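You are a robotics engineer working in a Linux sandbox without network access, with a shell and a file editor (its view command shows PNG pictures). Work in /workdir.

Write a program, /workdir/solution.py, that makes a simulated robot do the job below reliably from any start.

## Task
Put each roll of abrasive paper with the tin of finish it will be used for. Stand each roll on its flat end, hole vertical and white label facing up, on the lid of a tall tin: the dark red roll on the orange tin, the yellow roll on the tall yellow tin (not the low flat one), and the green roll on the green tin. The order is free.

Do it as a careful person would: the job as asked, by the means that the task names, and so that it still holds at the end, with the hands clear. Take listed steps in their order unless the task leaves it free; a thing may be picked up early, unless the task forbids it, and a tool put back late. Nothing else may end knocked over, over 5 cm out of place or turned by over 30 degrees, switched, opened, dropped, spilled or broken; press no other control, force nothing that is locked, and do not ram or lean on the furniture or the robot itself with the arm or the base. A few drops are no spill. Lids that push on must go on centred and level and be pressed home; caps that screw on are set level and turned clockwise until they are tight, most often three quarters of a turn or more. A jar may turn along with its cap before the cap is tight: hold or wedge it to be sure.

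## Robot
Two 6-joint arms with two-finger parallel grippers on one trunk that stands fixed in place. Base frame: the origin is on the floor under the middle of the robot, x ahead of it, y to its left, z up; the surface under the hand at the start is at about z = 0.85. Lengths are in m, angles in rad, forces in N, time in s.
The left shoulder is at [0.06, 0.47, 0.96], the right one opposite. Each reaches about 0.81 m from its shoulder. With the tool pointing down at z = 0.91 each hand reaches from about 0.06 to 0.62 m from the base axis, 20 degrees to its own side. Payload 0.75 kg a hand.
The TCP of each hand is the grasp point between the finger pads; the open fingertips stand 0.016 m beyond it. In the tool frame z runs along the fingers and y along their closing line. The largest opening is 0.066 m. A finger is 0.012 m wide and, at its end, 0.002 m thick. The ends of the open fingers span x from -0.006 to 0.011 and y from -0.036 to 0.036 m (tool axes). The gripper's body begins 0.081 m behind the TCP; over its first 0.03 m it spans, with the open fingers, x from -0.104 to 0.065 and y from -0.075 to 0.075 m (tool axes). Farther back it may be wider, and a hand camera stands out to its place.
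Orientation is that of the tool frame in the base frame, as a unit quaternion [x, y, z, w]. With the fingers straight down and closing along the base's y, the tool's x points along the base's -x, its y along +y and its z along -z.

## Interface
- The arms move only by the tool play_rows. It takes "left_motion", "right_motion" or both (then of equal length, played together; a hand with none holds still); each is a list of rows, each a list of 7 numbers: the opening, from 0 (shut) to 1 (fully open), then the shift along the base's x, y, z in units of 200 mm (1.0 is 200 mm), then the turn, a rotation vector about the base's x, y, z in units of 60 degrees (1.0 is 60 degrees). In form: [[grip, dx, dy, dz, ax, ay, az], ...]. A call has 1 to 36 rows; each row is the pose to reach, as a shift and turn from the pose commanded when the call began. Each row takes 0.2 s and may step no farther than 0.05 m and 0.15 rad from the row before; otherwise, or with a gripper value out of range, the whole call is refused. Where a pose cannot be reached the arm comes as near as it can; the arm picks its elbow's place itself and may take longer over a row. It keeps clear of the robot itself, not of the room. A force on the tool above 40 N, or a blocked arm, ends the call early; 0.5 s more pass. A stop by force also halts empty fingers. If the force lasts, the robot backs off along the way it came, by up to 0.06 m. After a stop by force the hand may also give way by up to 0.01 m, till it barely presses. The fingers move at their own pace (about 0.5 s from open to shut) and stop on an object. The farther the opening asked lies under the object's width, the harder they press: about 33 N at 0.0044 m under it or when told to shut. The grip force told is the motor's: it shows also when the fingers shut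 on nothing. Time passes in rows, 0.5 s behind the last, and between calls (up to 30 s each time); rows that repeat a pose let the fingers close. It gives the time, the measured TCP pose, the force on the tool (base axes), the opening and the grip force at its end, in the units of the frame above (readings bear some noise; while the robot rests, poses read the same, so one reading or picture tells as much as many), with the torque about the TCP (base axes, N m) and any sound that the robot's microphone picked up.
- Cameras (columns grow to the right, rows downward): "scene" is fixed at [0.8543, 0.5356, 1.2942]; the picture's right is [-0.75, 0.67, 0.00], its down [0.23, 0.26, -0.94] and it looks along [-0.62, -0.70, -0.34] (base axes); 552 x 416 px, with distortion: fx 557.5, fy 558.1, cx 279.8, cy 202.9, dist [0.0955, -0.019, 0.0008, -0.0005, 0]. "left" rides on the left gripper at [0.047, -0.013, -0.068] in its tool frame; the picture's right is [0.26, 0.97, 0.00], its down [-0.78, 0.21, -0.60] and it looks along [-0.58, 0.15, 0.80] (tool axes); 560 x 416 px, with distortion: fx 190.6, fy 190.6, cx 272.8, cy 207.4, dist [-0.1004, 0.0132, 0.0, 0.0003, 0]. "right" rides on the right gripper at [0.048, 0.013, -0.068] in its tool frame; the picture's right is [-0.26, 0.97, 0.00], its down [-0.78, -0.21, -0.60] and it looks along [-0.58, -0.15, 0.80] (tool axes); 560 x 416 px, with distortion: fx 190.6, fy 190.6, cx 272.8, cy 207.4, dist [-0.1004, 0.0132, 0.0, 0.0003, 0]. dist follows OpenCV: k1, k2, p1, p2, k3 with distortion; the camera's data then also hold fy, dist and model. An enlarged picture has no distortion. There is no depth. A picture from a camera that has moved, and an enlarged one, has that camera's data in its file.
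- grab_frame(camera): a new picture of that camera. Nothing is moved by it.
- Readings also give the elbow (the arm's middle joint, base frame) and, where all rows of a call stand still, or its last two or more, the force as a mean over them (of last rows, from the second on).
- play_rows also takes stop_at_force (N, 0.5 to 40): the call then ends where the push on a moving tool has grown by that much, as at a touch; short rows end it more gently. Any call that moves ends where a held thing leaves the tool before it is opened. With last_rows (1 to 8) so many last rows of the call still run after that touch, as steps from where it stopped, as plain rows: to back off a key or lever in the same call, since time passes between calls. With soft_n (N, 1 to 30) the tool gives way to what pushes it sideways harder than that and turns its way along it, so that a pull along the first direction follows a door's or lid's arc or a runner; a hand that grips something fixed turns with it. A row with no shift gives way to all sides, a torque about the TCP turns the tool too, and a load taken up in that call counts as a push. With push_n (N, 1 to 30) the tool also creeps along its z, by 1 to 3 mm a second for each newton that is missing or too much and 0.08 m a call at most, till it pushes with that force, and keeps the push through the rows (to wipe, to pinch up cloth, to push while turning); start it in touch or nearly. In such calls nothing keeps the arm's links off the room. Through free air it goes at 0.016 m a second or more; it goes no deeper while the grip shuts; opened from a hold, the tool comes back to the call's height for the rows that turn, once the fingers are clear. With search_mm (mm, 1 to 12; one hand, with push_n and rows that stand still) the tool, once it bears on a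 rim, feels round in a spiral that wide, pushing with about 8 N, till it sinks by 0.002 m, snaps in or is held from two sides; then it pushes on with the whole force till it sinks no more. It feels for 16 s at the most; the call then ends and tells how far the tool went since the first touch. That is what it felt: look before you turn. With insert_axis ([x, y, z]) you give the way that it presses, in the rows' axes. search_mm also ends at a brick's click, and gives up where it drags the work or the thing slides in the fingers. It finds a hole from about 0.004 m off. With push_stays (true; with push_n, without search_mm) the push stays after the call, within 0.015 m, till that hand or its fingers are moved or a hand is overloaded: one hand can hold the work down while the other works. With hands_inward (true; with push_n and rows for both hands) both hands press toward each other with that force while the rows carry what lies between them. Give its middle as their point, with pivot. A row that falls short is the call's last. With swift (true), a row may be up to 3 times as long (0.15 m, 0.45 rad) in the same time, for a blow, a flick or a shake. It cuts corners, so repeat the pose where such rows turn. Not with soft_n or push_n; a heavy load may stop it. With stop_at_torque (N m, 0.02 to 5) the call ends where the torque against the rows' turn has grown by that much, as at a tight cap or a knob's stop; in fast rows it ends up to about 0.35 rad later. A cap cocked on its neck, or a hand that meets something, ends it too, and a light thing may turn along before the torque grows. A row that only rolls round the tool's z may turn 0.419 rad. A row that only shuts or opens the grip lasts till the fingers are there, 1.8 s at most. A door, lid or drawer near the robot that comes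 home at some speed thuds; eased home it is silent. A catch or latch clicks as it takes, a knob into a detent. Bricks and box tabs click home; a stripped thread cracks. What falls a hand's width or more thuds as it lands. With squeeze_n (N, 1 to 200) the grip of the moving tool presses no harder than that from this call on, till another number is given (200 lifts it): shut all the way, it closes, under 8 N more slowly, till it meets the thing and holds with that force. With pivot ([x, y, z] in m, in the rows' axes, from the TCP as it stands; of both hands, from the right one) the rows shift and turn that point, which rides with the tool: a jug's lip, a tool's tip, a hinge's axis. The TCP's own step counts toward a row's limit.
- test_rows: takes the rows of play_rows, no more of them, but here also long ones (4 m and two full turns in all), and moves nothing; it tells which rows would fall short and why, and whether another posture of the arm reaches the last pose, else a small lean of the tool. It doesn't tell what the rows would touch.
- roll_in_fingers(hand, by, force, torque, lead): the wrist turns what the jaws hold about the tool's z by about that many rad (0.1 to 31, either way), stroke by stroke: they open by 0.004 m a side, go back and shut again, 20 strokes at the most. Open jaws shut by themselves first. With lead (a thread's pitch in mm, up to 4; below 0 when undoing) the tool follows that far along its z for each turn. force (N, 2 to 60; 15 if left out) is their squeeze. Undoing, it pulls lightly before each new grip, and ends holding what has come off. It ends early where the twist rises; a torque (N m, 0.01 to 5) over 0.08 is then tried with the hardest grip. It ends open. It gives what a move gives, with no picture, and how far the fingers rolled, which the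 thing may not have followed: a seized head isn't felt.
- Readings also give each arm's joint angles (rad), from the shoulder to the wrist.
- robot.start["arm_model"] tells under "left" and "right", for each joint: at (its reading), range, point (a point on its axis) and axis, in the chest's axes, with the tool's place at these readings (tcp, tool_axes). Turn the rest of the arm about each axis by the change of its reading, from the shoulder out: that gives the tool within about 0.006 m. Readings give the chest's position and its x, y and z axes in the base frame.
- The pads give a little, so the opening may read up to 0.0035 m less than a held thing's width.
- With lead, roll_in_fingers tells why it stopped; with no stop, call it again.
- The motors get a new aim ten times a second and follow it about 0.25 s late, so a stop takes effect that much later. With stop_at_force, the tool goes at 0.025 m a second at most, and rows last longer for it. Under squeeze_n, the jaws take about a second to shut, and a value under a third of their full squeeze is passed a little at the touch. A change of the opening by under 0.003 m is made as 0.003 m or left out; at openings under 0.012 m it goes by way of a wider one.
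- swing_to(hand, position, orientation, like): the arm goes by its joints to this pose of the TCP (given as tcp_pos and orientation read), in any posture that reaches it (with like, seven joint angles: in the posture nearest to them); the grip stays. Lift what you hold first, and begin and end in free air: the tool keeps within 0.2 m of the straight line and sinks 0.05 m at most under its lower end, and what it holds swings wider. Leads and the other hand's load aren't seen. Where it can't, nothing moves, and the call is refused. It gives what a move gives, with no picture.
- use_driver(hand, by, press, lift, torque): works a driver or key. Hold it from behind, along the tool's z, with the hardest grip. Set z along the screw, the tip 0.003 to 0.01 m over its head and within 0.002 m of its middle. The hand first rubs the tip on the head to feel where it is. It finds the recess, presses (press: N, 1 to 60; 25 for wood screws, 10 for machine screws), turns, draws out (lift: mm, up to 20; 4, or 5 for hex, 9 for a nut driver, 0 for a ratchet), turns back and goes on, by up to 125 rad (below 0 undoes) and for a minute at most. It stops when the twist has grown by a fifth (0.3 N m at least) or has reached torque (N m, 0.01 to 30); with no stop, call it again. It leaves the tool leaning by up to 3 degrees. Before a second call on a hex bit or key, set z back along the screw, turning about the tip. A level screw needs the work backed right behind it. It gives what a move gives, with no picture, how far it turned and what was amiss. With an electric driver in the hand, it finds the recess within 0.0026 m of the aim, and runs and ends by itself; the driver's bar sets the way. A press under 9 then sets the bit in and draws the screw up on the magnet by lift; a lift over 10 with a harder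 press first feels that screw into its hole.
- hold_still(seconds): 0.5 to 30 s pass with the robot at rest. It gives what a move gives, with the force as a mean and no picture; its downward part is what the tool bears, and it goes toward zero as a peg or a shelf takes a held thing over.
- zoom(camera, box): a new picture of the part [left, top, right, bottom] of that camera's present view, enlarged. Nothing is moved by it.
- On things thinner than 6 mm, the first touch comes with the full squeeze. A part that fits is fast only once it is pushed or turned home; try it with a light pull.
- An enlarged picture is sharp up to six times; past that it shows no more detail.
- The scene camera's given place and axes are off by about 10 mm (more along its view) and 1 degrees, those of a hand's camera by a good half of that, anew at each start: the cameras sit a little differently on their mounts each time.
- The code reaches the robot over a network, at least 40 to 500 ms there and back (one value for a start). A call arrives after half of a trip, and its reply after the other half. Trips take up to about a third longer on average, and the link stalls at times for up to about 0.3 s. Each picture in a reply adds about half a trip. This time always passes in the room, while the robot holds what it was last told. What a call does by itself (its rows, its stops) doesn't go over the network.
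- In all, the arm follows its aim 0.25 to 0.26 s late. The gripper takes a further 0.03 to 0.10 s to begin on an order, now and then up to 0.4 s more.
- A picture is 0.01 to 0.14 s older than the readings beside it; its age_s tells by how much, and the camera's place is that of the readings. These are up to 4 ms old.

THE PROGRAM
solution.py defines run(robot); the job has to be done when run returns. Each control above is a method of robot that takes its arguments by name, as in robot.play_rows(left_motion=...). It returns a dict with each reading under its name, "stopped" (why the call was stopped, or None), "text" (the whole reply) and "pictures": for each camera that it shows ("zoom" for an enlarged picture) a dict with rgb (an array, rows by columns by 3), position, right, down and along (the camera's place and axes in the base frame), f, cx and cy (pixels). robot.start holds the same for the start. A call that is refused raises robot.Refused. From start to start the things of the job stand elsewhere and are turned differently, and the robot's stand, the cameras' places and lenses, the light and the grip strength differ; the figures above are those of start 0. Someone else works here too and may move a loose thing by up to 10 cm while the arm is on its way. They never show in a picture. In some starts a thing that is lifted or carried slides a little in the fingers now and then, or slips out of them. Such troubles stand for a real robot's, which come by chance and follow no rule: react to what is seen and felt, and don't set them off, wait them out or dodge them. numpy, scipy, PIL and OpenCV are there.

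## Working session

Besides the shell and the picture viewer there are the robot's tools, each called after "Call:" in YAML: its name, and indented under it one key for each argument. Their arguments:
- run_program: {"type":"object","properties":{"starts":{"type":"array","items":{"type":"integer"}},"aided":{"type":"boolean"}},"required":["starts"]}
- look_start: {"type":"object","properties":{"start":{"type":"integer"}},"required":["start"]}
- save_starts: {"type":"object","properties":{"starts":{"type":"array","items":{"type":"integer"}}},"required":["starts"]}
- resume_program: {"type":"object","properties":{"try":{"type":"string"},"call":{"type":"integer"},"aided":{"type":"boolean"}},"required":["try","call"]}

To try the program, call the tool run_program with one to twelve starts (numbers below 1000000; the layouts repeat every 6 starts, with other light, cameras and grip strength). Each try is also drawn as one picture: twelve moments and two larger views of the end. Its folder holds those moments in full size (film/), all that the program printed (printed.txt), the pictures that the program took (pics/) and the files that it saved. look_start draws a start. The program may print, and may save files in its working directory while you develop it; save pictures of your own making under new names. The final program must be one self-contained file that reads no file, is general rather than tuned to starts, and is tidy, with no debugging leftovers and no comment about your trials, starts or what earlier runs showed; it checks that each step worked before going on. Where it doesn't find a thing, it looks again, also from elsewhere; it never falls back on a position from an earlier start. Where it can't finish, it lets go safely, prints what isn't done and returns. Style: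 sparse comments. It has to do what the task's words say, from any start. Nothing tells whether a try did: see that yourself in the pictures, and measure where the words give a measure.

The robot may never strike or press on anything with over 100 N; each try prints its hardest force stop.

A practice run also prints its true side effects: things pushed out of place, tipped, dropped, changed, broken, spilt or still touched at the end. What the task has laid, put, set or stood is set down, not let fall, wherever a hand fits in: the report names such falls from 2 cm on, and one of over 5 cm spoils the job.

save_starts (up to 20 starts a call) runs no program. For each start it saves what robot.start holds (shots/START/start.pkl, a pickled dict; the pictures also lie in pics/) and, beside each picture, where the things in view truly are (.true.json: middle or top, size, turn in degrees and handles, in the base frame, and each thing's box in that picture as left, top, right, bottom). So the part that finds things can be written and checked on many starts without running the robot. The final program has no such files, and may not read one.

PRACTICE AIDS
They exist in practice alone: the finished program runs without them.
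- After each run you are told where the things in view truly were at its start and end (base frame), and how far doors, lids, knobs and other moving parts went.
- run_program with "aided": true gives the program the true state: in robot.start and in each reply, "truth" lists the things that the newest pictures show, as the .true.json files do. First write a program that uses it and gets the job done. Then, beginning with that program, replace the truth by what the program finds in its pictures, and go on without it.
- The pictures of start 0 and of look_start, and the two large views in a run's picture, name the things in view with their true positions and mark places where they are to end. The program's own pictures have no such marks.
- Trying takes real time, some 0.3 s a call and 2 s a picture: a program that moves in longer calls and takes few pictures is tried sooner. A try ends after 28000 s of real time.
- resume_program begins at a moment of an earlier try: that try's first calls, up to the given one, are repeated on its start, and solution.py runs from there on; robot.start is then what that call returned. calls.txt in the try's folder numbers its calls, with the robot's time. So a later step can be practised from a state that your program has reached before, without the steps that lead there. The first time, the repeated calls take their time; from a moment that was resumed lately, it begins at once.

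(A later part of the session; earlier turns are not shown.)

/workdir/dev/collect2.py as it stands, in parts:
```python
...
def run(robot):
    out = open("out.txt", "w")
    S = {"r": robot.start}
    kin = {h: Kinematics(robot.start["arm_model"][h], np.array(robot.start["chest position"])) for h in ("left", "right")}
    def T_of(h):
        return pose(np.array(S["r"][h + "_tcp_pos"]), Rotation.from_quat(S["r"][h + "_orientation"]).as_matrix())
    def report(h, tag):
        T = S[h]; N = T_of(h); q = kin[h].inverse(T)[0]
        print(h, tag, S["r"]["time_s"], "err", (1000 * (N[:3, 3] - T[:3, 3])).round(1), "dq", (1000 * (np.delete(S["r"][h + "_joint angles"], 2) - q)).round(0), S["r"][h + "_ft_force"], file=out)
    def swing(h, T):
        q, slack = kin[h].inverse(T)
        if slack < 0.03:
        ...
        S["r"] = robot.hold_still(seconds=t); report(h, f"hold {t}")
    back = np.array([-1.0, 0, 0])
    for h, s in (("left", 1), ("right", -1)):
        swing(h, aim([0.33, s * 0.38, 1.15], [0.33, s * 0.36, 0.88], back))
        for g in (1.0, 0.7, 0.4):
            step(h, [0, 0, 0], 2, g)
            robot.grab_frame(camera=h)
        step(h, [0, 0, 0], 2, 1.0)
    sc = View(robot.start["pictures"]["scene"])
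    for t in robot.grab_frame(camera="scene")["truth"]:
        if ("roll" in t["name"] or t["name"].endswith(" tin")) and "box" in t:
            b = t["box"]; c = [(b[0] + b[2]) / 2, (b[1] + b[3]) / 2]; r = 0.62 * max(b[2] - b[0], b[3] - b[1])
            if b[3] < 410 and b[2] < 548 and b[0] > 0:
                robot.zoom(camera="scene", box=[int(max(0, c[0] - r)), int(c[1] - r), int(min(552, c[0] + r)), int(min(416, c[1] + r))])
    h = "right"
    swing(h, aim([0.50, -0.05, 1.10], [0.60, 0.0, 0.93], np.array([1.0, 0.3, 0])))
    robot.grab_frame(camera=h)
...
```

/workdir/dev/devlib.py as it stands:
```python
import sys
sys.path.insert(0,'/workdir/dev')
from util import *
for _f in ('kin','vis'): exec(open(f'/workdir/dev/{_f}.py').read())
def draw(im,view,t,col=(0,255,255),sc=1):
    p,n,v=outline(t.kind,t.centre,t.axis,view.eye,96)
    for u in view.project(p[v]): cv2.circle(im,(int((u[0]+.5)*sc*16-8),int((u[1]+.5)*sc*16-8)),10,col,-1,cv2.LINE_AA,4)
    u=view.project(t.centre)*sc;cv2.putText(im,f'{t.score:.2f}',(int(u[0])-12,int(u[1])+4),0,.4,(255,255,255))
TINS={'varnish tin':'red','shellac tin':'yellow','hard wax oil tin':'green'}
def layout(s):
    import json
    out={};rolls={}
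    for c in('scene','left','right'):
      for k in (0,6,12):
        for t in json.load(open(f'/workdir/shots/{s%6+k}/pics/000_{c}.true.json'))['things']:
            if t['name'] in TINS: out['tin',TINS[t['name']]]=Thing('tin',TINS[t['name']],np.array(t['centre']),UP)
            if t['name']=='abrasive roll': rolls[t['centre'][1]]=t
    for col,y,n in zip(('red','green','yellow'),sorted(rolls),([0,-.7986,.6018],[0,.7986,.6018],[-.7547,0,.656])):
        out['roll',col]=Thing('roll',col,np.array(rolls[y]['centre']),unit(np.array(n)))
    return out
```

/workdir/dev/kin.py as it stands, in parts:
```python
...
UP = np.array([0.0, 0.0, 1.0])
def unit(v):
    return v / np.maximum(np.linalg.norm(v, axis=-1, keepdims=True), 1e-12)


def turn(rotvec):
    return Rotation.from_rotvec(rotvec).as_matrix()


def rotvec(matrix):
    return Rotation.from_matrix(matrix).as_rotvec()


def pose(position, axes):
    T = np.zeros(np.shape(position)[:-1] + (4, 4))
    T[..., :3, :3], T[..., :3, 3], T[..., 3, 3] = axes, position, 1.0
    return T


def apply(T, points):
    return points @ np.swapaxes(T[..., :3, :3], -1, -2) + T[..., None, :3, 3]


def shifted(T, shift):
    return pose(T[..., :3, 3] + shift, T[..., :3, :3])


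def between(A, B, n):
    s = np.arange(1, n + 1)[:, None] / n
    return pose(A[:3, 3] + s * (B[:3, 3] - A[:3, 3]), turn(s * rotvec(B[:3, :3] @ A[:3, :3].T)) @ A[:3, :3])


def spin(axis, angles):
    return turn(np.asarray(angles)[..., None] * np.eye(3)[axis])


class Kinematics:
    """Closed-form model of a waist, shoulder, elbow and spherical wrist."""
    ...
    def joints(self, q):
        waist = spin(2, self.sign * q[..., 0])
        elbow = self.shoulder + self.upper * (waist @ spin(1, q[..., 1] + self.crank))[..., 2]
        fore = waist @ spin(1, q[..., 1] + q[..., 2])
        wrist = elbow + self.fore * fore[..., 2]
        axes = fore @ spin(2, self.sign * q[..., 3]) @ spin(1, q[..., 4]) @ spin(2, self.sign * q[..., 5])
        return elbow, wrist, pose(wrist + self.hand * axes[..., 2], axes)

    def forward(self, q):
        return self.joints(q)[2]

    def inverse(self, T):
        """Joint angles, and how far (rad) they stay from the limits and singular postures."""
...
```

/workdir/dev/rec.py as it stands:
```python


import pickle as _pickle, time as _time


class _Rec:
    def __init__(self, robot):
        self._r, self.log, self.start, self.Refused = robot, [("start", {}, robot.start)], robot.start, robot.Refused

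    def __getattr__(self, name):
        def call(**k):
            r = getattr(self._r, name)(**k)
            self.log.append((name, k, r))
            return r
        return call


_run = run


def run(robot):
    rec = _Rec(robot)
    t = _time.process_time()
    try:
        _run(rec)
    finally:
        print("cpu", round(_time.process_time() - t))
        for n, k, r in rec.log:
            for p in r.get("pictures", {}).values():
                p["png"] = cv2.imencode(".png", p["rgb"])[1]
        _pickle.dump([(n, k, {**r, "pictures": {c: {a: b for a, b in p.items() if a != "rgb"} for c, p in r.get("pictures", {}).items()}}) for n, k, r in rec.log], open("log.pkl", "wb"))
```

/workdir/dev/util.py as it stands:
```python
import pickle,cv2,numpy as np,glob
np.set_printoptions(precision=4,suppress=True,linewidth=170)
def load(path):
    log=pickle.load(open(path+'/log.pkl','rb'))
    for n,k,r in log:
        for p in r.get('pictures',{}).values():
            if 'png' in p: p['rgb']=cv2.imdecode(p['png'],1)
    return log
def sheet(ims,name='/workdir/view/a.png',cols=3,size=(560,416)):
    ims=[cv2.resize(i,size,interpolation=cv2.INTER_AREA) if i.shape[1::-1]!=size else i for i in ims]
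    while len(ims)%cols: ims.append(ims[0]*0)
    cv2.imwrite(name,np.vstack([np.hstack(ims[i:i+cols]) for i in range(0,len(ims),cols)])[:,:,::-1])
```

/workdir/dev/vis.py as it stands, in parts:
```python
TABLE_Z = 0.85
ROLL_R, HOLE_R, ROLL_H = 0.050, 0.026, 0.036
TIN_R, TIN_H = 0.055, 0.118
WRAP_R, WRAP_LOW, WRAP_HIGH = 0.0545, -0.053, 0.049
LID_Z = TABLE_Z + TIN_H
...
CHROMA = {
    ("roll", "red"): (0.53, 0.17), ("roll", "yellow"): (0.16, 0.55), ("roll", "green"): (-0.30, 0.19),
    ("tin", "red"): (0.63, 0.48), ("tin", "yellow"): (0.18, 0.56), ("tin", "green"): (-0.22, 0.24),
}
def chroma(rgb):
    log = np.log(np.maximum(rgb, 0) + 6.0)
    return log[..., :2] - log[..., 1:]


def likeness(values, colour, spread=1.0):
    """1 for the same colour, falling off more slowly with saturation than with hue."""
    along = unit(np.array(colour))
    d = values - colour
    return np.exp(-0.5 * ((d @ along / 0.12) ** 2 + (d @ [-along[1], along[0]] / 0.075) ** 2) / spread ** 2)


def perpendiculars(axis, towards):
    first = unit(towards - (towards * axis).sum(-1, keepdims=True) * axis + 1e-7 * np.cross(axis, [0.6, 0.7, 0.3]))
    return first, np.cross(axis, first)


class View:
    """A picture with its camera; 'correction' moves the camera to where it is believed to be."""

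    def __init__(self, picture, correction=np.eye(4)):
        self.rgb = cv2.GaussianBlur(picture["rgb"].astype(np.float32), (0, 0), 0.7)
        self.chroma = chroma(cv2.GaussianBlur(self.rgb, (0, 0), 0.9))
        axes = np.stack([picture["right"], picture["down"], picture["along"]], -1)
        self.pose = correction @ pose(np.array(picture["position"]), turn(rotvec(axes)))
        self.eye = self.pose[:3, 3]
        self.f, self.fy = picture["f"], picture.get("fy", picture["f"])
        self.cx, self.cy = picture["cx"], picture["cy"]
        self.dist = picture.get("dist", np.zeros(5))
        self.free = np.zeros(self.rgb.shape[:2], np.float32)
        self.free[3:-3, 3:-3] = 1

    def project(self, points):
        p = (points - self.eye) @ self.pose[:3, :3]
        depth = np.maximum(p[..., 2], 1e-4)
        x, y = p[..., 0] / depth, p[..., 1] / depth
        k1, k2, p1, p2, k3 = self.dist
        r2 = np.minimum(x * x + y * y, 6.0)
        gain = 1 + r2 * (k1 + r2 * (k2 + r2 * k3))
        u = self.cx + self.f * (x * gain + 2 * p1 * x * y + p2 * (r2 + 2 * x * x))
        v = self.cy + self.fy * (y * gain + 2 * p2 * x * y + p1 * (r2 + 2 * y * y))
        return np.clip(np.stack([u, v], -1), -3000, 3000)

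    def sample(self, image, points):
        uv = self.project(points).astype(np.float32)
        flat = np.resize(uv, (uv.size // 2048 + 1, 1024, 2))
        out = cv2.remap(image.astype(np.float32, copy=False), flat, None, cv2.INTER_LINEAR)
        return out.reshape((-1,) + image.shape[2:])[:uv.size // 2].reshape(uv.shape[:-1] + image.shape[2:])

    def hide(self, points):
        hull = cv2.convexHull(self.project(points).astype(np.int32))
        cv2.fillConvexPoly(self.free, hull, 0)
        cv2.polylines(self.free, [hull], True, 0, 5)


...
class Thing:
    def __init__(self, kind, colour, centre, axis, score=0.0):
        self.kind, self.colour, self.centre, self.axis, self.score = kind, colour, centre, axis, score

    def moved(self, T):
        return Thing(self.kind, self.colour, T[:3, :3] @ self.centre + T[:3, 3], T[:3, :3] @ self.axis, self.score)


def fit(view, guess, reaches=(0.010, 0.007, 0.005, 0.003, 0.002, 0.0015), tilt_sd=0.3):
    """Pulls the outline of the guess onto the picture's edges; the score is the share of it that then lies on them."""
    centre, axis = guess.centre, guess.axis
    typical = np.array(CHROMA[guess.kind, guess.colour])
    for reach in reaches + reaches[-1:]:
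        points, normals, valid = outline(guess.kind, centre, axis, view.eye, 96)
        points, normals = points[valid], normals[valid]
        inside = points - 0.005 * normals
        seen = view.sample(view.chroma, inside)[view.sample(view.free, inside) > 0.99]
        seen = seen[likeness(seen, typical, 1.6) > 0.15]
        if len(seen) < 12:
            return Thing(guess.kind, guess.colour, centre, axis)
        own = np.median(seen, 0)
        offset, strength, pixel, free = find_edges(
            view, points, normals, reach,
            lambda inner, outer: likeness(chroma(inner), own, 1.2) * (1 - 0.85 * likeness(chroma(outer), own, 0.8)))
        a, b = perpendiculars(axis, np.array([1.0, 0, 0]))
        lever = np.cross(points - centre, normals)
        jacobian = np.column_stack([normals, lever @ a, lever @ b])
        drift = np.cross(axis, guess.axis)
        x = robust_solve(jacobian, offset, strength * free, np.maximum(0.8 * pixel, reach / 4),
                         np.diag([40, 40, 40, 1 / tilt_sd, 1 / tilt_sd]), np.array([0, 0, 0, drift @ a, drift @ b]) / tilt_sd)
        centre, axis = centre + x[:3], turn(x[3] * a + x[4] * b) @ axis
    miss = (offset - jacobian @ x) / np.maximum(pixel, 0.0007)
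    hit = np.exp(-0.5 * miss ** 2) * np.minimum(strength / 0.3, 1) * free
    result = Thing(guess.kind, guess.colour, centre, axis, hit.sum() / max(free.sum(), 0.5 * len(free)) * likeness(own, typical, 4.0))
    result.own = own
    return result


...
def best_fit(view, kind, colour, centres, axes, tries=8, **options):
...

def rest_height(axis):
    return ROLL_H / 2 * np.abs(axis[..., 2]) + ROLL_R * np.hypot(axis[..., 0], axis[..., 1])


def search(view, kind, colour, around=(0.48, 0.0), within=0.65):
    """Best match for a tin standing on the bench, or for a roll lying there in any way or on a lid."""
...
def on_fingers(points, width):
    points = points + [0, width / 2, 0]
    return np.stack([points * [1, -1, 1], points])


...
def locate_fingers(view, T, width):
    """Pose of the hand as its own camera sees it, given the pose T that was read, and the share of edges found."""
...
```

```bash
cd /workdir/dev; python3 - <<'E'
s=open('vis.py').read()
s=s.replace("0.050, 0.026, 0.036","0.050, 0.0254, 0.036").replace("0.0545, -0.053, 0.049","0.0541, -0.0508, 0.0494")
s=s.replace('''("roll", "red"): (0.53, 0.17), ("roll", "yellow"): (0.16, 0.55), ("roll", "green"): (-0.30, 0.19),
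    ("tin", "red"): (0.63, 0.48), ("tin", "yellow"): (0.18, 0.56), ("tin", "green"): (-0.22, 0.24),''','''("roll", "red"): (0.51, 0.15), ("roll", "yellow"): (0.17, 0.54), ("roll", "green"): (-0.27, 0.19),
    ("tin", "red"): (0.63, 0.48), ("tin", "yellow"): (0.19, 0.54), ("tin", "green"): (-0.17, 0.25),''')
s=s.replace('''    result = Thing(guess.kind, guess.colour, centre, axis, hit.sum() / max(free.sum(), 0.5 * len(free)) * likeness(own, typical, 4.0))
    result.own = own
    return result
''','''    return Thing(guess.kind, guess.colour, centre, axis, hit.sum() / max(free.sum(), 0.5 * len(free)) * likeness(own, typical, 4.0))
''')
s=s.replace('''def rest_height(axis):''','''def search_near(view, guess, within, tilt=0.0):
    span = np.linspace(-within, within, 2 * int(np.ceil(within / 0.006)) + 1)
    ray = guess.centre - view.eye
    a, b = perpendiculars(unit(ray), UP)
    rays = (ray + span[:, None, None] * a + span[:, None] * b).reshape(-1, 3)
    centres = view.eye + np.concatenate([rays * (1 + k * within / np.linalg.norm(ray)) for k in (-0.6, 0, 0.6)])
    a, b = perpendiculars(guess.axis, np.array([0.6, 0.8, 0]))
    axes = np.array([guess.axis] + [turn(tilt * d) @ guess.axis for d in (a, -a, b, -b) if tilt])
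    best = best_fit(view, guess.kind, guess.colour, np.repeat(centres, len(axes), 0), np.tile(axes, (len(centres), 1)),
                    tries=4, tilt_sd=0.3 if guess.kind == "roll" else 0.08)
    return max(best, fit(view, guess), key=lambda t: t.score)


def face_on(view, roll):
    """How squarely the camera sees a flat end: 0 from the side, 1 along the hole."""
    ray = view.eye - roll.centre
    return (abs(ray @ roll.axis) - ROLL_H / 2) / np.linalg.norm(ray)


def label_side(view, roll):
    """The roll's axis pointing out of its labelled end, or None if this picture doesn't tell."""
    axis = roll.axis * np.sign((view.eye - roll.centre) @ roll.axis)
    if face_on(view, roll) < 0.3:
        return None
    a, b = perpendiculars(axis, np.array([0.6, 0.8, 0]))
    angles = np.arange(90)[:, None, None] * np.pi / 45
    points = roll.centre + ROLL_H / 2 * axis + np.linspace(0.031, 0.045, 8)[:, None] * (np.cos(angles) * a + np.sin(angles) * b)
    rgb, free = view.sample(view.rgb, points), view.sample(view.free, points) > 0.99
    if free.mean() < 0.3:
        return None
    own = np.median(chroma(rgb[free]), 0)
    white = free & (chroma(rgb) @ own < 0.55 * own @ own) & (rgb.min(-1) > 1.4 * np.median(rgb[free].min(-1)))
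    patch = max(np.roll(white, k, 0)[:11].mean() for k in range(90))
    if patch > 0.2:
        return axis
    plain = free & (likeness(chroma(rgb), own, 1.3) > 0.3)
    if patch < 0.05 and min(np.roll(plain, k, 0)[:11].mean() for k in range(90)) > 0.6:
        return -axis
    return None


def rest_height(axis):''')
s=s.replace('''        self.kind, self.colour, self.centre, self.axis, self.score = kind, colour, centre, axis, score
''','''        self.kind, self.colour, self.centre, self.axis, self.score = kind, colour, centre, axis, score
        self.key = kind, colour
''')
open('vis.py','w').write(s)
E
cat > hand.py <<'E'


OPENING = 0.066
TIP = np.array([0.0025, 0.0, 0.016])

# The hand as spheres (x, y, z, radius) in tool axes; the fingers' y is measured from the pad.
FINGER_BALLS = np.array([[0.0025, 0.002, 0.011, 0.006], [0.0025, 0.006, -0.002, 0.012], [0.003, 0.011, -0.02, 0.018],
                         [0.017, 0.012, -0.038, 0.017], [-0.01, 0.012, -0.038, 0.017]])
BODY_BALLS = np.array([[0, y, -0.072, 0.028] for y in (-0.058, -0.02, 0.02, 0.058)]
                      + [[0.05, 0, -0.085, 0.026], [-0.093, 0, -0.11, 0.036], [-0.05, 0, -0.11, 0.022],
                         [0, 0, -0.11, 0.038], [0, 0, -0.155, 0.042]])
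FINGER_HULLS = [
    np.array([[0.008, 0, 0.017], [-0.003, 0, 0.017], [0.008, 0.003, 0.017], [0.019, 0.002, -0.022], [0.019, 0.020, -0.022],
              [-0.017, 0.003, -0.022], [-0.017, 0.020, -0.022]]),
    np.array([[x, y, z] for x, z in ((0.019, -0.02), (0.030, -0.031), (0.030, -0.045), (0.02, -0.062), (-0.022, -0.062), (-0.02, -0.025))
              for y in (0.003, 0.025)]),
]


class Trouble(Exception):
    pass


class Hand:
    def __init__(self, robot, name):
        self.robot, self.name = robot, name
        self.kin = Kinematics(robot.start["arm_model"][name], np.array(robot.start["chest position"]))
        self.side = np.sign(self.kin.shoulder[1])
        self.grip, self.load = 1.0, None
        self.read(robot.start)
        self.command, self.synced = self.pose, False
        self.mount = np.linalg.inv(self.pose) @ View(robot.start["pictures"][name]).pose
        self.camera, self.camera_score = self.mount, 0.0

    def read(self, reply):
        self.q = np.delete(reply[self.name + "_joint angles"], 2)
        self.pose = pose(np.array(reply[self.name + "_tcp_pos"]), Rotation.from_quat(reply[self.name + "_orientation"]).as_matrix())
        self.width = reply[self.name + "_width"]

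    def view(self, picture):
        """The picture in axes in which the fingers truly are where the hand is read, with the fingers masked."""
        view = View(picture)
        tool = view.pose @ np.linalg.inv(self.mount)
        if self.camera_score < 0.93 and self.load is None and self.width > 0.04:
            seen, score = locate_fingers(view, tool, self.width)
            if score > self.camera_score:
                self.camera, self.camera_score = np.linalg.inv(seen) @ view.pose, score
        view.place(tool @ self.camera)
        for hull in FINGER_HULLS:
            for finger in on_fingers(hull, self.width):
                view.hide(apply(tool, finger))
        view.tool = tool
        return view

    def look(self):
        return self.view(self.robot.grab_frame(camera=self.name)["pictures"][self.name])

    def balls(self, q, load=None):
        """Centres and radii of spheres round fingers, load, hand and arm, and how many come before the hand's body."""
        local = [np.column_stack([f, FINGER_BALLS[:, 3]]) for f in on_fingers(FINGER_BALLS[:, :3], OPENING if load is None else 0.04)]
        if load is not None:
            a, b = perpendiculars(load.axis, np.array([0.6, 0.8, 0]))
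            local.append([[*(load.centre + 0.035 * (np.cos(t) * a + np.sin(t) * b)), 0.02] for t in np.arange(10) * np.pi / 5])
        low = sum(map(len, local))
        local = np.concatenate(local + [BODY_BALLS])
        elbow, wrist, T = self.kin.joints(q)
        arm = [elbow + s * (wrist - elbow) for s in np.linspace(0, 1, 6)] + [elbow + s * (self.kin.shoulder - elbow) for s in (0.25, 0.5)]
        return np.concatenate([apply(T, local[:, :3]), np.stack(arm, -2)], -2), np.r_[local[:, 3], [0.042] * len(arm)], low

    def dead_band(self, q):
        """Reading minus command at which each joint starts to move forward, and backward, against friction and weight."""
        out = np.linalg.norm((self.kin.joints(q)[1] - self.kin.shoulder)[:2])
        return np.array([-0.002, 0.004, -0.003, -0.002, 0.001, -0.002]), np.array([0.002, 0.094 * out, 0.012, 0.002, 0.005, 0.002])

    def play(self, poses, **options):
        while len(poses):
            turns = rotvec(poses[:36, :3, :3] @ self.command[:3, :3].T)
            wide = np.linalg.norm(turns, axis=1) > 2.4
            n = wide.argmax() + 1 if wide.any() else len(turns)
            rows = np.column_stack([np.full(n, self.grip), (poses[:n, :3, 3] - self.command[:3, 3]) / 0.2, turns[:n] / (np.pi / 3)])
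            reply = self.robot.play_rows(**{self.name + "_motion": rows.tolist()}, **options)
            self.read(reply)
            self.command, poses = poses[n - 1], poses[n:]
            if reply["stopped"]:
                self.command, self.synced = self.kin.forward(self.q - np.mean(self.dead_band(self.q), 0)), False
                raise Trouble(f"the {self.name} hand was stopped: {reply['stopped']}")

    def sync(self):
        """Makes the commanded pose known again; needs free air."""
        q = self.q - np.mean(self.dead_band(self.q), 0)
        T = self.kin.forward(q)
        try:
            self.read(self.robot.swing_to(hand=self.name, position=T[:3, 3].tolist(), like=np.insert(q, 2, 0).tolist(),
                                          orientation=Rotation.from_matrix(T[:3, :3]).as_quat().tolist()))
            self.command, self.synced = T, True
        except self.robot.Refused:
            pass

    def follow(self, waypoints, pace=0.03, fine=False, **options):
        """Moves through joint waypoints, leading each joint by its dead band."""
        corners = np.vstack([self.q, waypoints])
        dense = np.concatenate([np.linspace(a, b, 24, endpoint=False) for a, b in zip(corners, corners[1:])] + [corners[-1:]])
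        T = self.kin.forward(dense)
        effort = np.maximum(np.linalg.norm(np.diff(T[:, :3, 3], axis=0), axis=1) / pace,
                            np.linalg.norm(rotvec(T[1:, :3, :3] @ np.swapaxes(T[:-1, :3, :3], 1, 2)), axis=1) / 0.11)
        clock = np.r_[0, np.cumsum(effort + 1e-9)]
        steps = np.ones(int(clock[-1]) + 2)
        steps[[0, -1]] = 0.5
        path = np.column_stack([np.interp(np.cumsum(steps) / steps.sum() * clock[-1], clock, column) for column in dense.T])
        lag = start = self.q - self.kin.inverse(self.command)[0]
        rows, before, last = [], self.q, self.command
        for q in path:
            low, high = self.dead_band(q)
            if fine:
                low, high = np.minimum(low, start), np.maximum(high, start)
            share = np.clip(np.abs(q - before) * len(path) / 0.003, 0, 1)
            lag = lag + share * (np.where(q > before, low, high) - lag)
            T = self.kin.forward(q - lag)
            size = max(np.linalg.norm(T[:3, 3] - last[:3, 3]) / 0.047, np.linalg.norm(rotvec(T[:3, :3] @ last[:3, :3].T)) / 0.135)
            rows.extend(between(last, T, int(size) + 1))
            before, last = q, T
        self.play(np.array(rows + [last]), **options)

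    def glide(self, T, pace=0.012, tolerance=0.002, corrections=2, **options):
        """Moves the tool in a straight line and corrects what the readings show to be left."""
        for attempt in range(corrections + 1):
            path, slack = self.kin.inverse(between(self.pose, T, 8))
            if slack[-1] < -0.04 or np.abs(np.diff(np.vstack([self.q, path]), axis=0)).max() > 0.5:
                raise Trouble(f"the {self.name} hand can't reach there")
            self.follow(path, pace, fine=attempt > 0, **options)
            if np.linalg.norm(self.pose[:3, 3] - T[:3, 3]) < tolerance:
                break

    def set_opening(self, width):
        self.grip = min(width / OPENING, 1.0)
        self.play(np.array([self.command] * 3))
E
python3 - <<'E'
s=open('/workdir/dev/vis.py').read()
s=s.replace('''    """A picture with its camera; 'correction' moves the camera to where it is believed to be."""

    def __init__(self, picture, correction=np.eye(4)):''','''    """A picture with its camera, and a mask of where the fingers leave the view free."""

    def __init__(self, picture):''')
s=s.replace('''        self.pose = correction @ pose(np.array(picture["position"]), turn(rotvec(axes)))
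        self.eye = self.pose[:3, 3]
''','''        self.place(pose(np.array(picture["position"]), turn(rotvec(axes))))
''')
s=s.replace('''    def project(self, points):''','''    def place(self, T):
        self.pose, self.eye = T, T[:3, 3]

    def project(self, points):''')
open('/workdir/dev/vis.py','w').write(s)
E
cd ..; sed -i "s/for _f in ('kin','vis')/for _f in ('kin','vis','hand')/" dev/devlib.py; cat > /tmp/t.py <<'E'
import sys;sys.path.insert(0,'dev')
from devlib import *
import types
ims=[]
log=load('runs/005_start14');rob=types.SimpleNamespace(start=log[0][2]);H={h:Hand(rob,h) for h in('left','right')}
for n,k,r in log[1:]:
    if 'left_width' in r:
        for h in H.values(): h.read(r)
    if n=='grab_frame' and k['camera']!='scene' and len(ims)<6:
        v=H[k['camera']].view(r['pictures'][k['camera']]);im=v.rgb.copy();im[...,0]+=90*(v.free<1);ims.append(np.clip(im,0,255).astype('u1'))
sheet(ims,size=(480,356))
E
python3 /tmp/t.py
```

```text
(no output)
```

View /workdir/view/a.png

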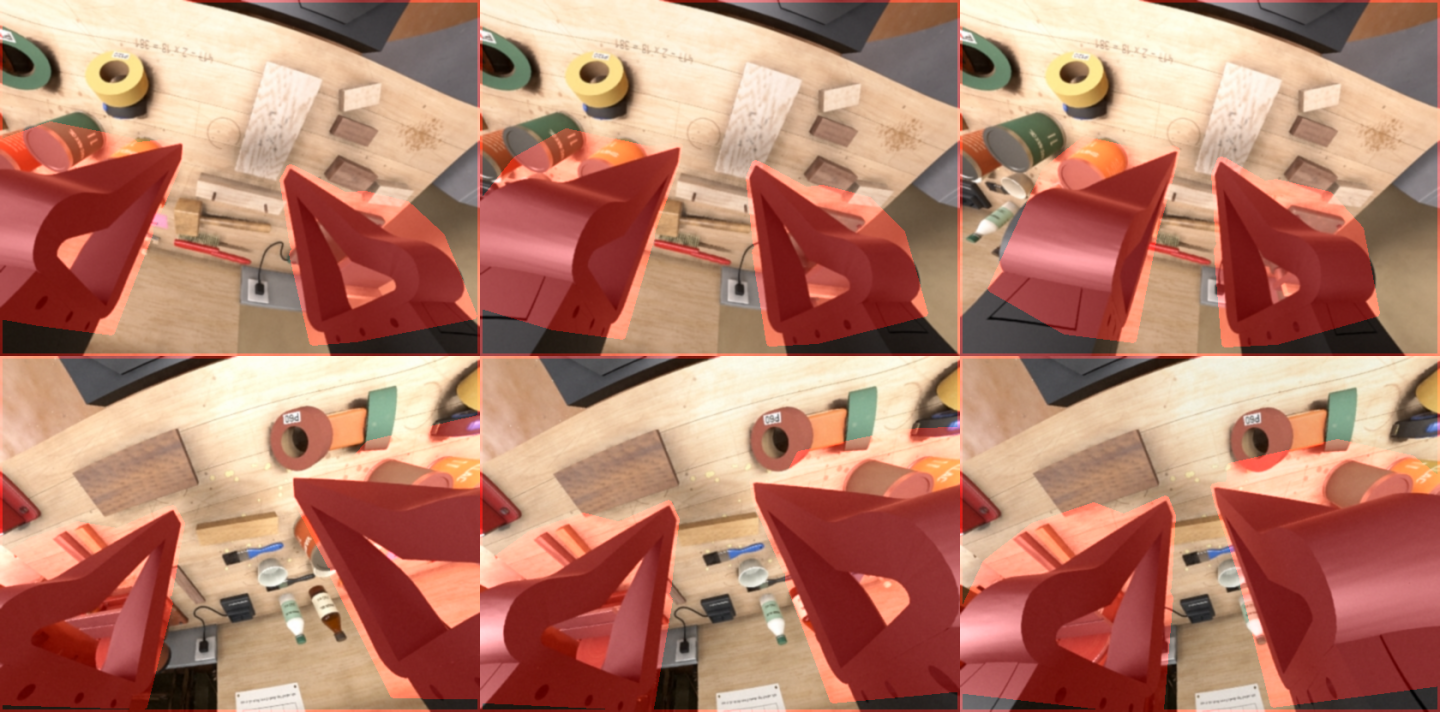

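```bash
cd /workdir/dev; rm -f ../view/*.png; python3 - <<'E'
s=open('hand.py').read()
a=s.index('FINGER_HULLS');b=s.index('class Trouble')
s=s[:a]+'''FINGER_HULLS = [
    np.array([[0.0075, 0, 0.016], [-0.003, 0, 0.016], [0.0075, 0.002, 0.016], [0.0155, 0.003, -0.022], [0.0155, 0.019, -0.022],
              [-0.016, 0.004, -0.022], [-0.016, 0.019, -0.022]]),
    np.array([[x, y, z] for x, z in ((0.015, -0.022), (0.023, -0.029), (0.026, -0.037), (0.019, -0.075), (-0.018, -0.075), (-0.018, -0.028))
              for y in (0.004, 0.026)]),
]


'''+s[b:]
open('hand.py','w').write(s)
E
cat > job.py <<'E'


COLOURS = ("green", "red", "yellow")
SURE = {"roll": 0.68, "tin": 0.58}
CLUTTER_Z = TABLE_Z + 0.045
STAND_OFF = 0.075


def note(*a):
    pass


def flat(v):
    return v * [1, 1, 0]


def angle_between(a, b):
    return np.arccos(np.clip(a @ b, -1, 1))


def align(a, b):
    return turn(unit(np.cross(a, b)) * angle_between(a, b))


def backed(T, distance):
    return shifted(T, -distance * T[..., :3, 2])


def poses_holding(load, centre, axis, count=72):
    """Tool poses, all round the axis, that bring a held roll to this centre and axis."""
    axes = turn(np.arange(count)[:, None] * 2 * np.pi / count * axis) @ align(load.axis, axis)
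    return pose(centre - axes @ load.centre, axes)


def nearest_holding(load, centre, axis, T):
    axes = align(T[:3, :3] @ load.axis, axis) @ T[:3, :3]
    return pose(centre - axes @ load.centre, axes)


def wall_grip(colour, lean, side):
    """The roll in tool axes when the fingers, leaning about their closing line, pinch its wall."""
    axis, ahead = np.array([np.sin(lean), 0, -np.cos(lean)]), np.array([np.cos(lean), 0, np.sin(lean)])
    half_tip, taper = 0.0048, np.tan(lean + 0.35)
    chord = 0.030 + 0.005 * np.clip((lean - 0.6) / 0.25, 0, 1)
    depth = min((chord - 2 * half_tip * np.cos(lean)) / taper - half_tip * np.sin(lean), 0.019)
    chord = 2 * half_tip * np.cos(lean) + (depth + half_tip * np.sin(lean)) * taper
    across = (ROLL_R + np.sqrt(HOLE_R ** 2 - chord ** 2 / 4)) / 2
    centre = TIP + (depth - ROLL_H / 2) * axis + (half_tip * np.cos(lean) - chord / 2) * ahead + [0, side * across, 0]
    return Thing("roll", colour, centre, axis)


def levelling(view, things):
    """Small turn about the camera and lift that make the tins in this view stand upright on the bench."""
    rows, wanted = [np.diag([1 / 0.06, 1 / 0.06, 1 / 0.012])], [np.zeros(3)]
    for thing in things:
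        if thing.kind == "tin":
            lever, trust = thing.centre - view.eye, 0.25 / np.linalg.norm(thing.centre - view.eye)
            rows.append(trust * np.array([[0, 1 / 0.03, 0], [-1 / 0.03, 0, 0], np.array([lever[1], -lever[0], 1]) / 0.004]))
            wanted.append(trust * np.array([*(-thing.axis[:2] / 0.03), (TABLE_Z + TIN_H / 2 - thing.centre[2]) / 0.004]))
    x = np.linalg.lstsq(np.vstack(rows), np.concatenate(wanted), rcond=None)[0]
    axes = turn([x[0], x[1], 0])
    return pose(view.eye - axes @ view.eye + x[2] * UP, axes)


def cylinder_distance(points, centre, axis, radius, height):
    along = (points - centre) @ axis
    side = np.linalg.norm(points - centre - along[..., None] * axis, axis=-1) - radius
    end = np.abs(along) - height / 2
    return np.hypot(np.maximum(side, 0), np.maximum(end, 0)) + np.minimum(np.maximum(side, end), 0)


class Job:
    def __init__(self, robot):
        self.robot = robot
        self.hands = [Hand(robot, "left"), Hand(robot, "right")]
        self.things, self.props = {}, []
        self.labelled = set()

    def other(self, hand):
        return self.hands[hand is self.hands[0]]

    # ---- free space

    def solids(self, skip=()):
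        sizes = {"roll": (ROLL_R, ROLL_H), "tin": (TIN_R, TIN_H)}
        return self.props + [(t.centre, t.axis, *sizes[t.kind]) for key, t in self.things.items() if key not in skip]

    def clearance(self, hand, q, load=None, skip=(), partner=()):
        """Least distance of the arm, hand and load from everything known, for postures q."""
        centres, radii, low = hand.balls(q, load)
        floor = np.where(np.arange(len(radii)) < low, TABLE_Z - 0.03, CLUTTER_Z - 0.015)
        gap = np.minimum(centres[..., 2] - floor, 0.80 - centres[..., 0])
        for solid in self.solids(skip):
            gap = np.minimum(gap, cylinder_distance(centres, *solid))
        other = self.other(hand)
        for posture in partner:
            there, sizes, _ = other.balls(posture, other.load)
            apart = np.sqrt(np.maximum((centres ** 2).sum(-1)[..., None] + (there ** 2).sum(-1) - 2 * centres @ there.T, 0))
            gap = np.minimum(gap, (apart - sizes).min(-1) - 0.025)
        return (gap - radii).min(-1)

    def raised(self, hand, q, height):
        T = hand.kin.forward(q)
        inward = unit(flat(hand.kin.shoulder - T[:3, 3]))
        for pull in (0, 0.5, 1.0):
            p, slack = hand.kin.inverse(shifted(T, height * (UP + pull * inward)))
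            if slack > 0.05 and np.abs(p - q).max() < 1.2:
                return [p]
        return []

    def travel(self, hand, goal):
        """Goes to a posture by the shortest of some routes that keep well above the things on the bench."""
        if not hand.synced:
            hand.sync()
        if np.abs(goal - hand.q).max() < 0.02:
            return
        starts, ends = ([[]] + [self.raised(hand, q, h) for h in (0.04, 0.09, 0.15)] for q in (hand.q, goal))
        best = None
        for route in [a + via + b + [goal] for a in starts for b in ends for via in ([], [self.rest_posture(hand)])]:
            corners = np.vstack([hand.q, route])
            path = np.concatenate([np.linspace(a, b, int(np.abs(b - a).max() / 0.06) + 3) for a, b in zip(corners, corners[1:])])
            gap = self.clearance(hand, path, hand.load, partner=[self.other(hand).q])
            centres, radii, _ = hand.balls(path, hand.load)
            step = np.linalg.norm(np.diff(centres, axis=0), axis=-1).max(-1)
            sweep = np.linalg.norm(np.diff(centres[..., :2], axis=0), axis=-1)
            too_low = np.maximum(LID_Z + 0.025 + radii - centres[1:, :, 2], 0)
            cost = step.sum() + step @ np.maximum(0.05 - gap[1:], 0) * 150 + (sweep * too_low).max(-1).sum() * 100
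            if gap.min() > min(0.012, gap[0] - 0.003, gap[-1] - 0.003) and (best is None or cost < best[0]):
                best = cost, route
        if best is None:
            raise Trouble(f"no free way for the {hand.name} arm")
        hand.follow(best[1])

    def rest_posture(self, hand):
        return hand.kin.inverse(pose(np.array([0.33, 0.36 * hand.side, 1.17]), spin(0, -0.25 * hand.side) @ spin(1, np.pi - 0.1)))[0]

    def rest(self, hand):
        self.travel(hand, self.rest_posture(hand))

    # ---- looking

    def viewpoints(self, hand, target, elevation, distance, facing=None, partner=()):
        """Postures from which the hand's camera has a free view of the target, best first."""
        az, el, far, roll = (g.ravel() for g in np.meshgrid(
            np.arange(18) * np.pi / 9, np.unique(np.clip(elevation + np.array([-0.2, 0, 0.2, 0.45]), 0.3, 1.5)),
            distance * np.array([0.9, 1.1, 1.4]), np.arange(8) * np.pi / 4))
        axes = spin(2, az) @ spin(1, np.pi / 2 + el) @ spin(2, roll)
        eyes = target - far[:, None] * axes[..., 2]
        axes = axes @ spin(1, 0.1)
        q, slack = hand.kin.inverse(pose(eyes - axes @ hand.camera[:3, 3], axes))
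        cost = 3 * np.abs(el - elevation) + 4 * np.abs(far / distance - 1) + 0.35 * np.abs(q - hand.q).sum(-1)
        if facing is not None:
            cost += 8 * np.maximum(0.8 - unit(eyes - target) @ facing, 0)
        keep = slack > 0.12
        q, eyes, cost = q[keep], eyes[keep], cost[keep]
        other = self.other(hand)
        gap = self.clearance(hand, q, partner=[other.q, *partner])
        aims = target + np.array([[0, 0, 0.02], [0, 0, -0.045], [0.045, 0, 0], [-0.045, 0, 0], [0, 0.045, 0], [0, -0.045, 0]])
        sight = aims[:, None] + np.linspace(0.1, 0.95, 14)[:, None] * (eyes[:, None, None] - aims[:, None])
        blocked = np.zeros(sight.shape[:-1], bool)
        for solid in self.solids():
            if np.linalg.norm(flat(solid[0] - target)) > 0.05:
                blocked |= cylinder_distance(sight, *solid) < 0.005
        centres, radii, low = other.balls(other.q)
        for centre, radius in zip(centres[low:], radii[low:]):
            blocked |= np.linalg.norm(sight - centre, axis=-1) < radius + 0.005
        cost += 8 * blocked.any(-1).mean(-1) + 40 * np.maximum(0.06 - gap, 0)
        return [q[i] for i in np.argsort(cost) if gap[i] > 0.03]

    def go_look(self, hand, target, elevation, distance, avoid=(), **options):
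        options = [q for q in self.viewpoints(hand, target, elevation, distance, **options) if all(
            np.linalg.norm(hand.kin.forward(q)[:3, 3] - spot) > 0.09 for spot in avoid)]
        for q in options[:4]:
            try:
                self.travel(hand, q)
                return hand.look()
            except Trouble as trouble:
                note(trouble)
        raise Trouble(f"the {hand.name} hand finds no place to look from")

    def believable(self, view, thing):
        return thing.score > SURE[thing.kind] and (thing.kind == "tin" or face_on(view, thing) > 0.2)

    def find(self, view, key, anywhere=True):
        """The thing in the view's own axes, or None; it is sought first where it was seen last."""
        best = Thing(*key, np.zeros(3), UP)
        if key in self.things:
            best = search_near(view, self.things[key], 0.04)
        if anywhere and not (self.believable(view, best) and best.score > 0.8):
            best = max(best, search(view, *key), key=lambda t: t.score + self.believable(view, t))
        note("  find", key, round(best.score, 2), best.centre.round(3), best.axis.round(2))
        if not self.believable(view, best):
            return None
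        base = best.centre[2] - (rest_height(best.axis) if best.kind == "roll" else TIN_H / 2)
        if best.kind == "tin":
            return best if abs(base - TABLE_Z) < 0.05 and best.axis[2] > 0.97 else None
        return best if TABLE_Z - 0.05 < base < LID_Z + 0.09 else None

    def level(self, view):
        tins = [self.find(view, key, anywhere=False) for key in self.things if key[0] == "tin"]
        return levelling(view, [tin for tin in tins if tin])

    def remember(self, view, thing, level):
        if thing.kind == "roll":
            label, known = label_side(view, thing), self.things.get(thing.key)
            if label is not None:
                thing.axis = label
                self.labelled.add(thing.key)
            elif thing.key in self.labelled and known and abs(known.axis @ thing.axis) > 0.9 and np.linalg.norm(known.centre - thing.centre) < 0.04:
                thing.axis = thing.axis * np.sign(known.axis @ thing.axis)
            else:
                self.labelled.discard(thing.key)
        placed = thing.moved(level)
        if thing.kind == "tin":
            placed.centre, placed.axis = np.r_[placed.centre[:2], TABLE_Z + TIN_H / 2], UP
        placed.range = np.linalg.norm(thing.centre - view.eye)
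        self.things[thing.key] = placed

    def take_stock(self, view, keys):
        found = [thing for thing in (self.find(view, key) for key in keys) if thing]
        level = levelling(view, found) if any(thing.kind == "tin" for thing in found) else self.level(view)
        for thing in found:
            known, far = self.things.get(thing.key), np.linalg.norm(thing.centre - view.eye)
            if far < 0.6 and (known is None or thing.score - far > known.score - known.range):
                self.remember(view, thing, level)

    def survey(self, keys):
        """Looks over the bench, from more and more places, until all of these things are found."""
        for key in keys:
            self.things.pop(key, None)
        sweeps = [(0.43, 0.13), (0.54, 0.2), (0.33, 0.25), (0.45, 0.42), (0.62, 0.05), (0.3, 0.05)]
        for x, y in sweeps:
            for hand in self.hands:
                if hand.load is None:
                    try:
                        self.take_stock(self.go_look(hand, np.array([x, y * hand.side, 0.9]), 1.25, 0.33), keys)
                    except Trouble as trouble:
                        note(trouble)
                    if all(key in self.things for key in keys) and hand is self.hands[1]:
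                        return
            if all(key in self.things for key in keys):
                return

    # ---- planning

    def pick_options(self, hand, load, centre, axis):
        """Grasp poses on a roll with their costs, infinite where out of reach or blocked."""
        T = poses_holding(load, centre, axis)
        q, slack = hand.kin.inverse(np.stack([T, backed(T, STAND_OFF), shifted(T, 0.06 * UP)]))
        cost = np.full(len(T), np.inf)
        ok = (slack.min(0) > 0.06) & (np.abs(q - q[0]).max((0, 2)) < 1.2)
        if ok.any():
            gap = self.clearance(hand, q[:, ok], skip=[load.key]).min(0)
            cost[ok] = np.where(gap > 0.006, 40 * np.maximum(0.045 - gap, 0) + 3 * np.maximum(0.35 - slack.min(0)[ok], 0), np.inf)
        return T, q[1], cost

    def place_options(self, hand, load, centre, axis, skip):
        T = poses_holding(load, centre, axis)
        q, slack = hand.kin.inverse(np.stack([T, backed(T, 0.065), shifted(T, 0.012 * UP)]))
        cost = np.full(len(T), np.inf)
        ok = (slack.min(0) > 0.02) & (np.abs(q - q[0]).max((0, 2)) < 1.2)
        if ok.any():
            gap = self.clearance(hand, q[:, ok], skip=skip).min(0)
            cost[ok] = np.where(gap > 0.004, 40 * np.maximum(0.04 - gap, 0) + 4 * np.maximum(0.45 - slack.min(0)[ok], 0), np.inf)
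        return T, q[1], cost

    def plan(self, roll, goal, goal_axis):
        """Best hand, grip and grasp pose to take the roll by the end its axis points out of and set it down at the goal."""
        best = None
        for hand in self.hands:
            for lean in np.radians([15, 25, 30, 35, 40, 45, 50]):
                for side in (-1, 1):
                    load = wall_grip(roll.colour, lean, side)
                    T, q_pick, pick = self.pick_options(hand, load, roll.centre, roll.axis)
                    _, q_place, place = self.place_options(hand, load, goal, goal_axis, [roll.key])
                    cost = (pick[:, None] + place + 0.12 * np.abs(q_pick[:, None] - q_place).max(-1)
                            + 0.5 * abs(lean - 0.5) + 5 * max(lean - 0.6, 0))
                    i, j = np.unravel_index(cost.argmin(), cost.shape)
                    if np.isfinite(cost[i, j]) and (best is None or cost[i, j] < best[0]):
                        best = cost[i, j], hand, load, T[i], q_pick[i], lean, side, q_place[j]
        return best

    # ---- handling

    def pick(self, hand, load, T, q):
        key = load.key
        hand.grip = 0.056 / OPENING
        self.travel(hand, q)
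        for distance in (STAND_OFF, 0.035, 0.0):
            view = hand.look()
            expected = self.things[key] if distance == STAND_OFF else roll
            roll = search_near(view, expected, 0.04 if distance == STAND_OFF else 0.015, 0.2)
            roll.axis = roll.axis * np.sign(roll.axis @ expected.axis)
            note("  pick look", round(roll.score, 2), roll.centre.round(4), roll.axis.round(3), "label", label_side(view, roll))
            if roll.score < 0.6 or angle_between(roll.axis, expected.axis) > 0.35:
                raise Trouble("the roll isn't where it was seen")
            T = nearest_holding(load, roll.centre, roll.axis, T)
            hand.glide(backed(T, 0.035 if distance == STAND_OFF else 0.012 if distance else 0), tolerance=0.002 if distance < 0.05 else 0.004)
            note("  at", (1000 * (hand.pose[:3, 3] - T[:3, 3]) @ T[:3, :3]).round(1))
        self.in_hand(hand, load, "before")
        hand.set_opening(0.0)
        note("  width", hand.width)
        self.in_hand(hand, load, "closed")
        hand.load = load
        del self.things[key]
        hand.glide(shifted(hand.pose, 0.06 * UP), corrections=0)
        hand.load = self.in_hand(hand, load, "lifted")

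    def in_hand(self, hand, load, tag):
        view = hand.look()
        roll = search_near(view, load.moved(view.tool), 0.012, 0.25).moved(np.linalg.inv(view.tool))
        roll.axis = roll.axis * np.sign(roll.axis @ load.axis)
        note("  in hand", tag, round(roll.score, 2), "width", hand.width, (1000 * (roll.centre - load.centre)).round(1), np.degrees(rotvec(align(load.axis, roll.axis))).round(1))
        return roll

    def lid(self, colour):
        return self.things["tin", colour].centre + (TIN_H + ROLL_H) / 2 * UP

    def place(self, hand, colour):
        eye = self.other(hand)
        T, q, cost = self.place_options(hand, hand.load, self.lid(colour), UP, [])
        i = (cost + 0.12 * np.abs(q - hand.q).max(-1)).argmin()
        note("  place cost", cost[i], q[i].round(2))
        self.travel(hand, q[i])
        hand.load = self.in_hand(hand, hand.load, "carried")
        view = self.go_look(eye, self.lid(colour) - 0.01 * UP, 0.6, 0.26, partner=[hand.kin.inverse(T[i])[0]])
        for height in (0.02, 0.008, -0.003, None):
            tin = self.find(view, ("tin", colour))
            level = self.level(view)
            roll = search_near(view, hand.load.moved(hand.pose), 0.045, 0.15)
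            tin, roll = tin.moved(level), roll.moved(level)
            roll.axis = roll.axis * np.sign(roll.axis[2])
            miss = tin.centre + (TIN_H + ROLL_H) / 2 * UP - roll.centre
            note("  place look", round(roll.score, 2), "miss", (1000 * miss).round(1), "tilt", roll.axis.round(3), "read", hand.load.moved(hand.pose).axis.round(3))
            if height is None:
                break
            held = hand.load.moved(hand.pose)
            axis = align(roll.axis, UP) @ held.axis if height > 0.015 else held.axis
            T = nearest_holding(hand.load, held.centre + miss + height * UP, axis, hand.pose)
            hand.glide(T, corrections=2 if height > 0 else 0, tolerance=0.003)
            note("  at", (1000 * (hand.pose[:3, 3] - T[:3, 3])).round(1), hand.q.round(2))
            view = eye.look()
        hand.set_opening(0.052)
        self.things["roll", colour] = hand.load.moved(hand.pose)
        hand.load = None
        hand.glide(backed(hand.pose, 0.07), corrections=0)
        view = eye.look()
        roll, tin = self.find(view, ("roll", colour)), self.find(view, ("tin", colour))
        note("  result", (1000 * (roll.centre - tin.centre)).round(1), label_side(view, roll))
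        self.rest(hand)
        self.rest(eye)

    def run(self):
        for hand in self.hands:
            hand.view(self.robot.start["pictures"][hand.name])
        self.survey(list(CHROMA))
        for key, thing in self.things.items():
            note(key, thing.centre.round(3), thing.axis.round(2), round(thing.score, 2), key in self.labelled)
            if thing.kind == "roll" and 0.15 < abs(thing.axis[2]) < 0.97:
                top = thing.axis * np.sign(thing.axis[2])
                self.props.append((flat(thing.centre - 0.068 * unit(flat(top))) + (TABLE_Z + 0.035) * UP, UP, 0.04, 0.07))
        for colour in COLOURS:
            cost, hand, load, T, q, lean, side, q_place = self.plan(self.things["roll", colour], self.lid(colour), UP)
            note(colour, hand.name, "cost", round(cost, 2), "lean", np.degrees(lean), side, q.round(2), q_place.round(2), hand.camera_score)
            self.rest(self.other(hand))
            self.pick(hand, load, T, q)
            self.place(hand, colour)


def run(robot):
    Job(robot).run()
E
python3 - <<'E'
s=open('rec.py').read()
s=s.replace('''_run = run
''','''_run = run
_out = None


def note(*a):
    print(f"[{len(_REC.log) - 1}]", *a, file=_out, flush=True)
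''').replace('''    rec = _Rec(robot)
''','''    global _out, _REC
    _REC = rec = _Rec(robot)
    _out = open("out.txt", "w")
''').replace('''    finally:''','''    except Exception:
        import traceback
        traceback.print_exc(file=_out)
        print("CRASH", traceback.format_exc()[-200:])
    finally:
        _out.close()''')
open('rec.py','w').write(s)
E
cat > build.sh <<'E'
cd /workdir/dev; cat kin.py vis.py hand.py job.py $1 rec.py > ../solution.py
E
cd ..; sed -i "s/for _f in ('kin','vis','hand')/for _f in ('kin','vis','hand','job')/" dev/devlib.py; sh dev/build.sh; cat > /tmp/p.py <<'E'
import sys;sys.path.insert(0,'dev')
from devlib import *
import types,time
for s in range(6):
    d=pickle.load(open(f'shots/{s}/start.pkl','rb'));J=Job(types.SimpleNamespace(start=d));J.things=layout(s)
    for t in J.things.values():
        if t.kind=='roll': J.props.append((flat(t.centre - 0.068 * unit(flat(t.axis))) + (TABLE_Z + 0.035) * UP, UP, 0.04, 0.07))
    for c in COLOURS:
        t0=time.time();p=J.plan(J.things['roll',c],J.lid(c),UP)
        if p is None: print(s,c,None);continue
        cost,hand,load,T,q,lean,side,qp=p
        print(s,c,hand.name,round(cost,2),round(np.degrees(lean)),side,q.round(2),qp.round(2),'z',T[:3,2].round(2),round(time.time()-t0,2))
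        J.things['roll',c]=Thing('roll',c,J.lid(c),UP)
print(J.rest_posture(J.hands[0]),J.rest_posture(J.hands[1]))
t0=time.time();print(len(J.viewpoints(J.hands[0],np.array([.43,.13,.9]),1.25,.33)),time.time()-t0)
E
python3 /tmp/p.py
```

```text
Traceback (most recent call last):
  File "/tmp/p.py", line 9, in <module>
    t0=time.time();p=J.plan(J.things['roll',c],J.lid(c),UP)
                     ~~~~~~^^^^^^^^^^^^^^^^^^^^^^^^^^^^^^^^
  File "<string>", line 274, in plan
  File "<string>", line 249, in pick_options
  File "<string>", line 74, in inverse
  File "<string>", line 40, in spin
  File "<string>", line 13, in turn
  File "scipy/spatial/transform/_rotation.pyx", line 1280, in scipy.spatial.transform._rotation.Rotation.from_rotvec
ValueError: Expected `rot_vec` to have shape (3,) or (N, 3), got (3, 72, 3)
```

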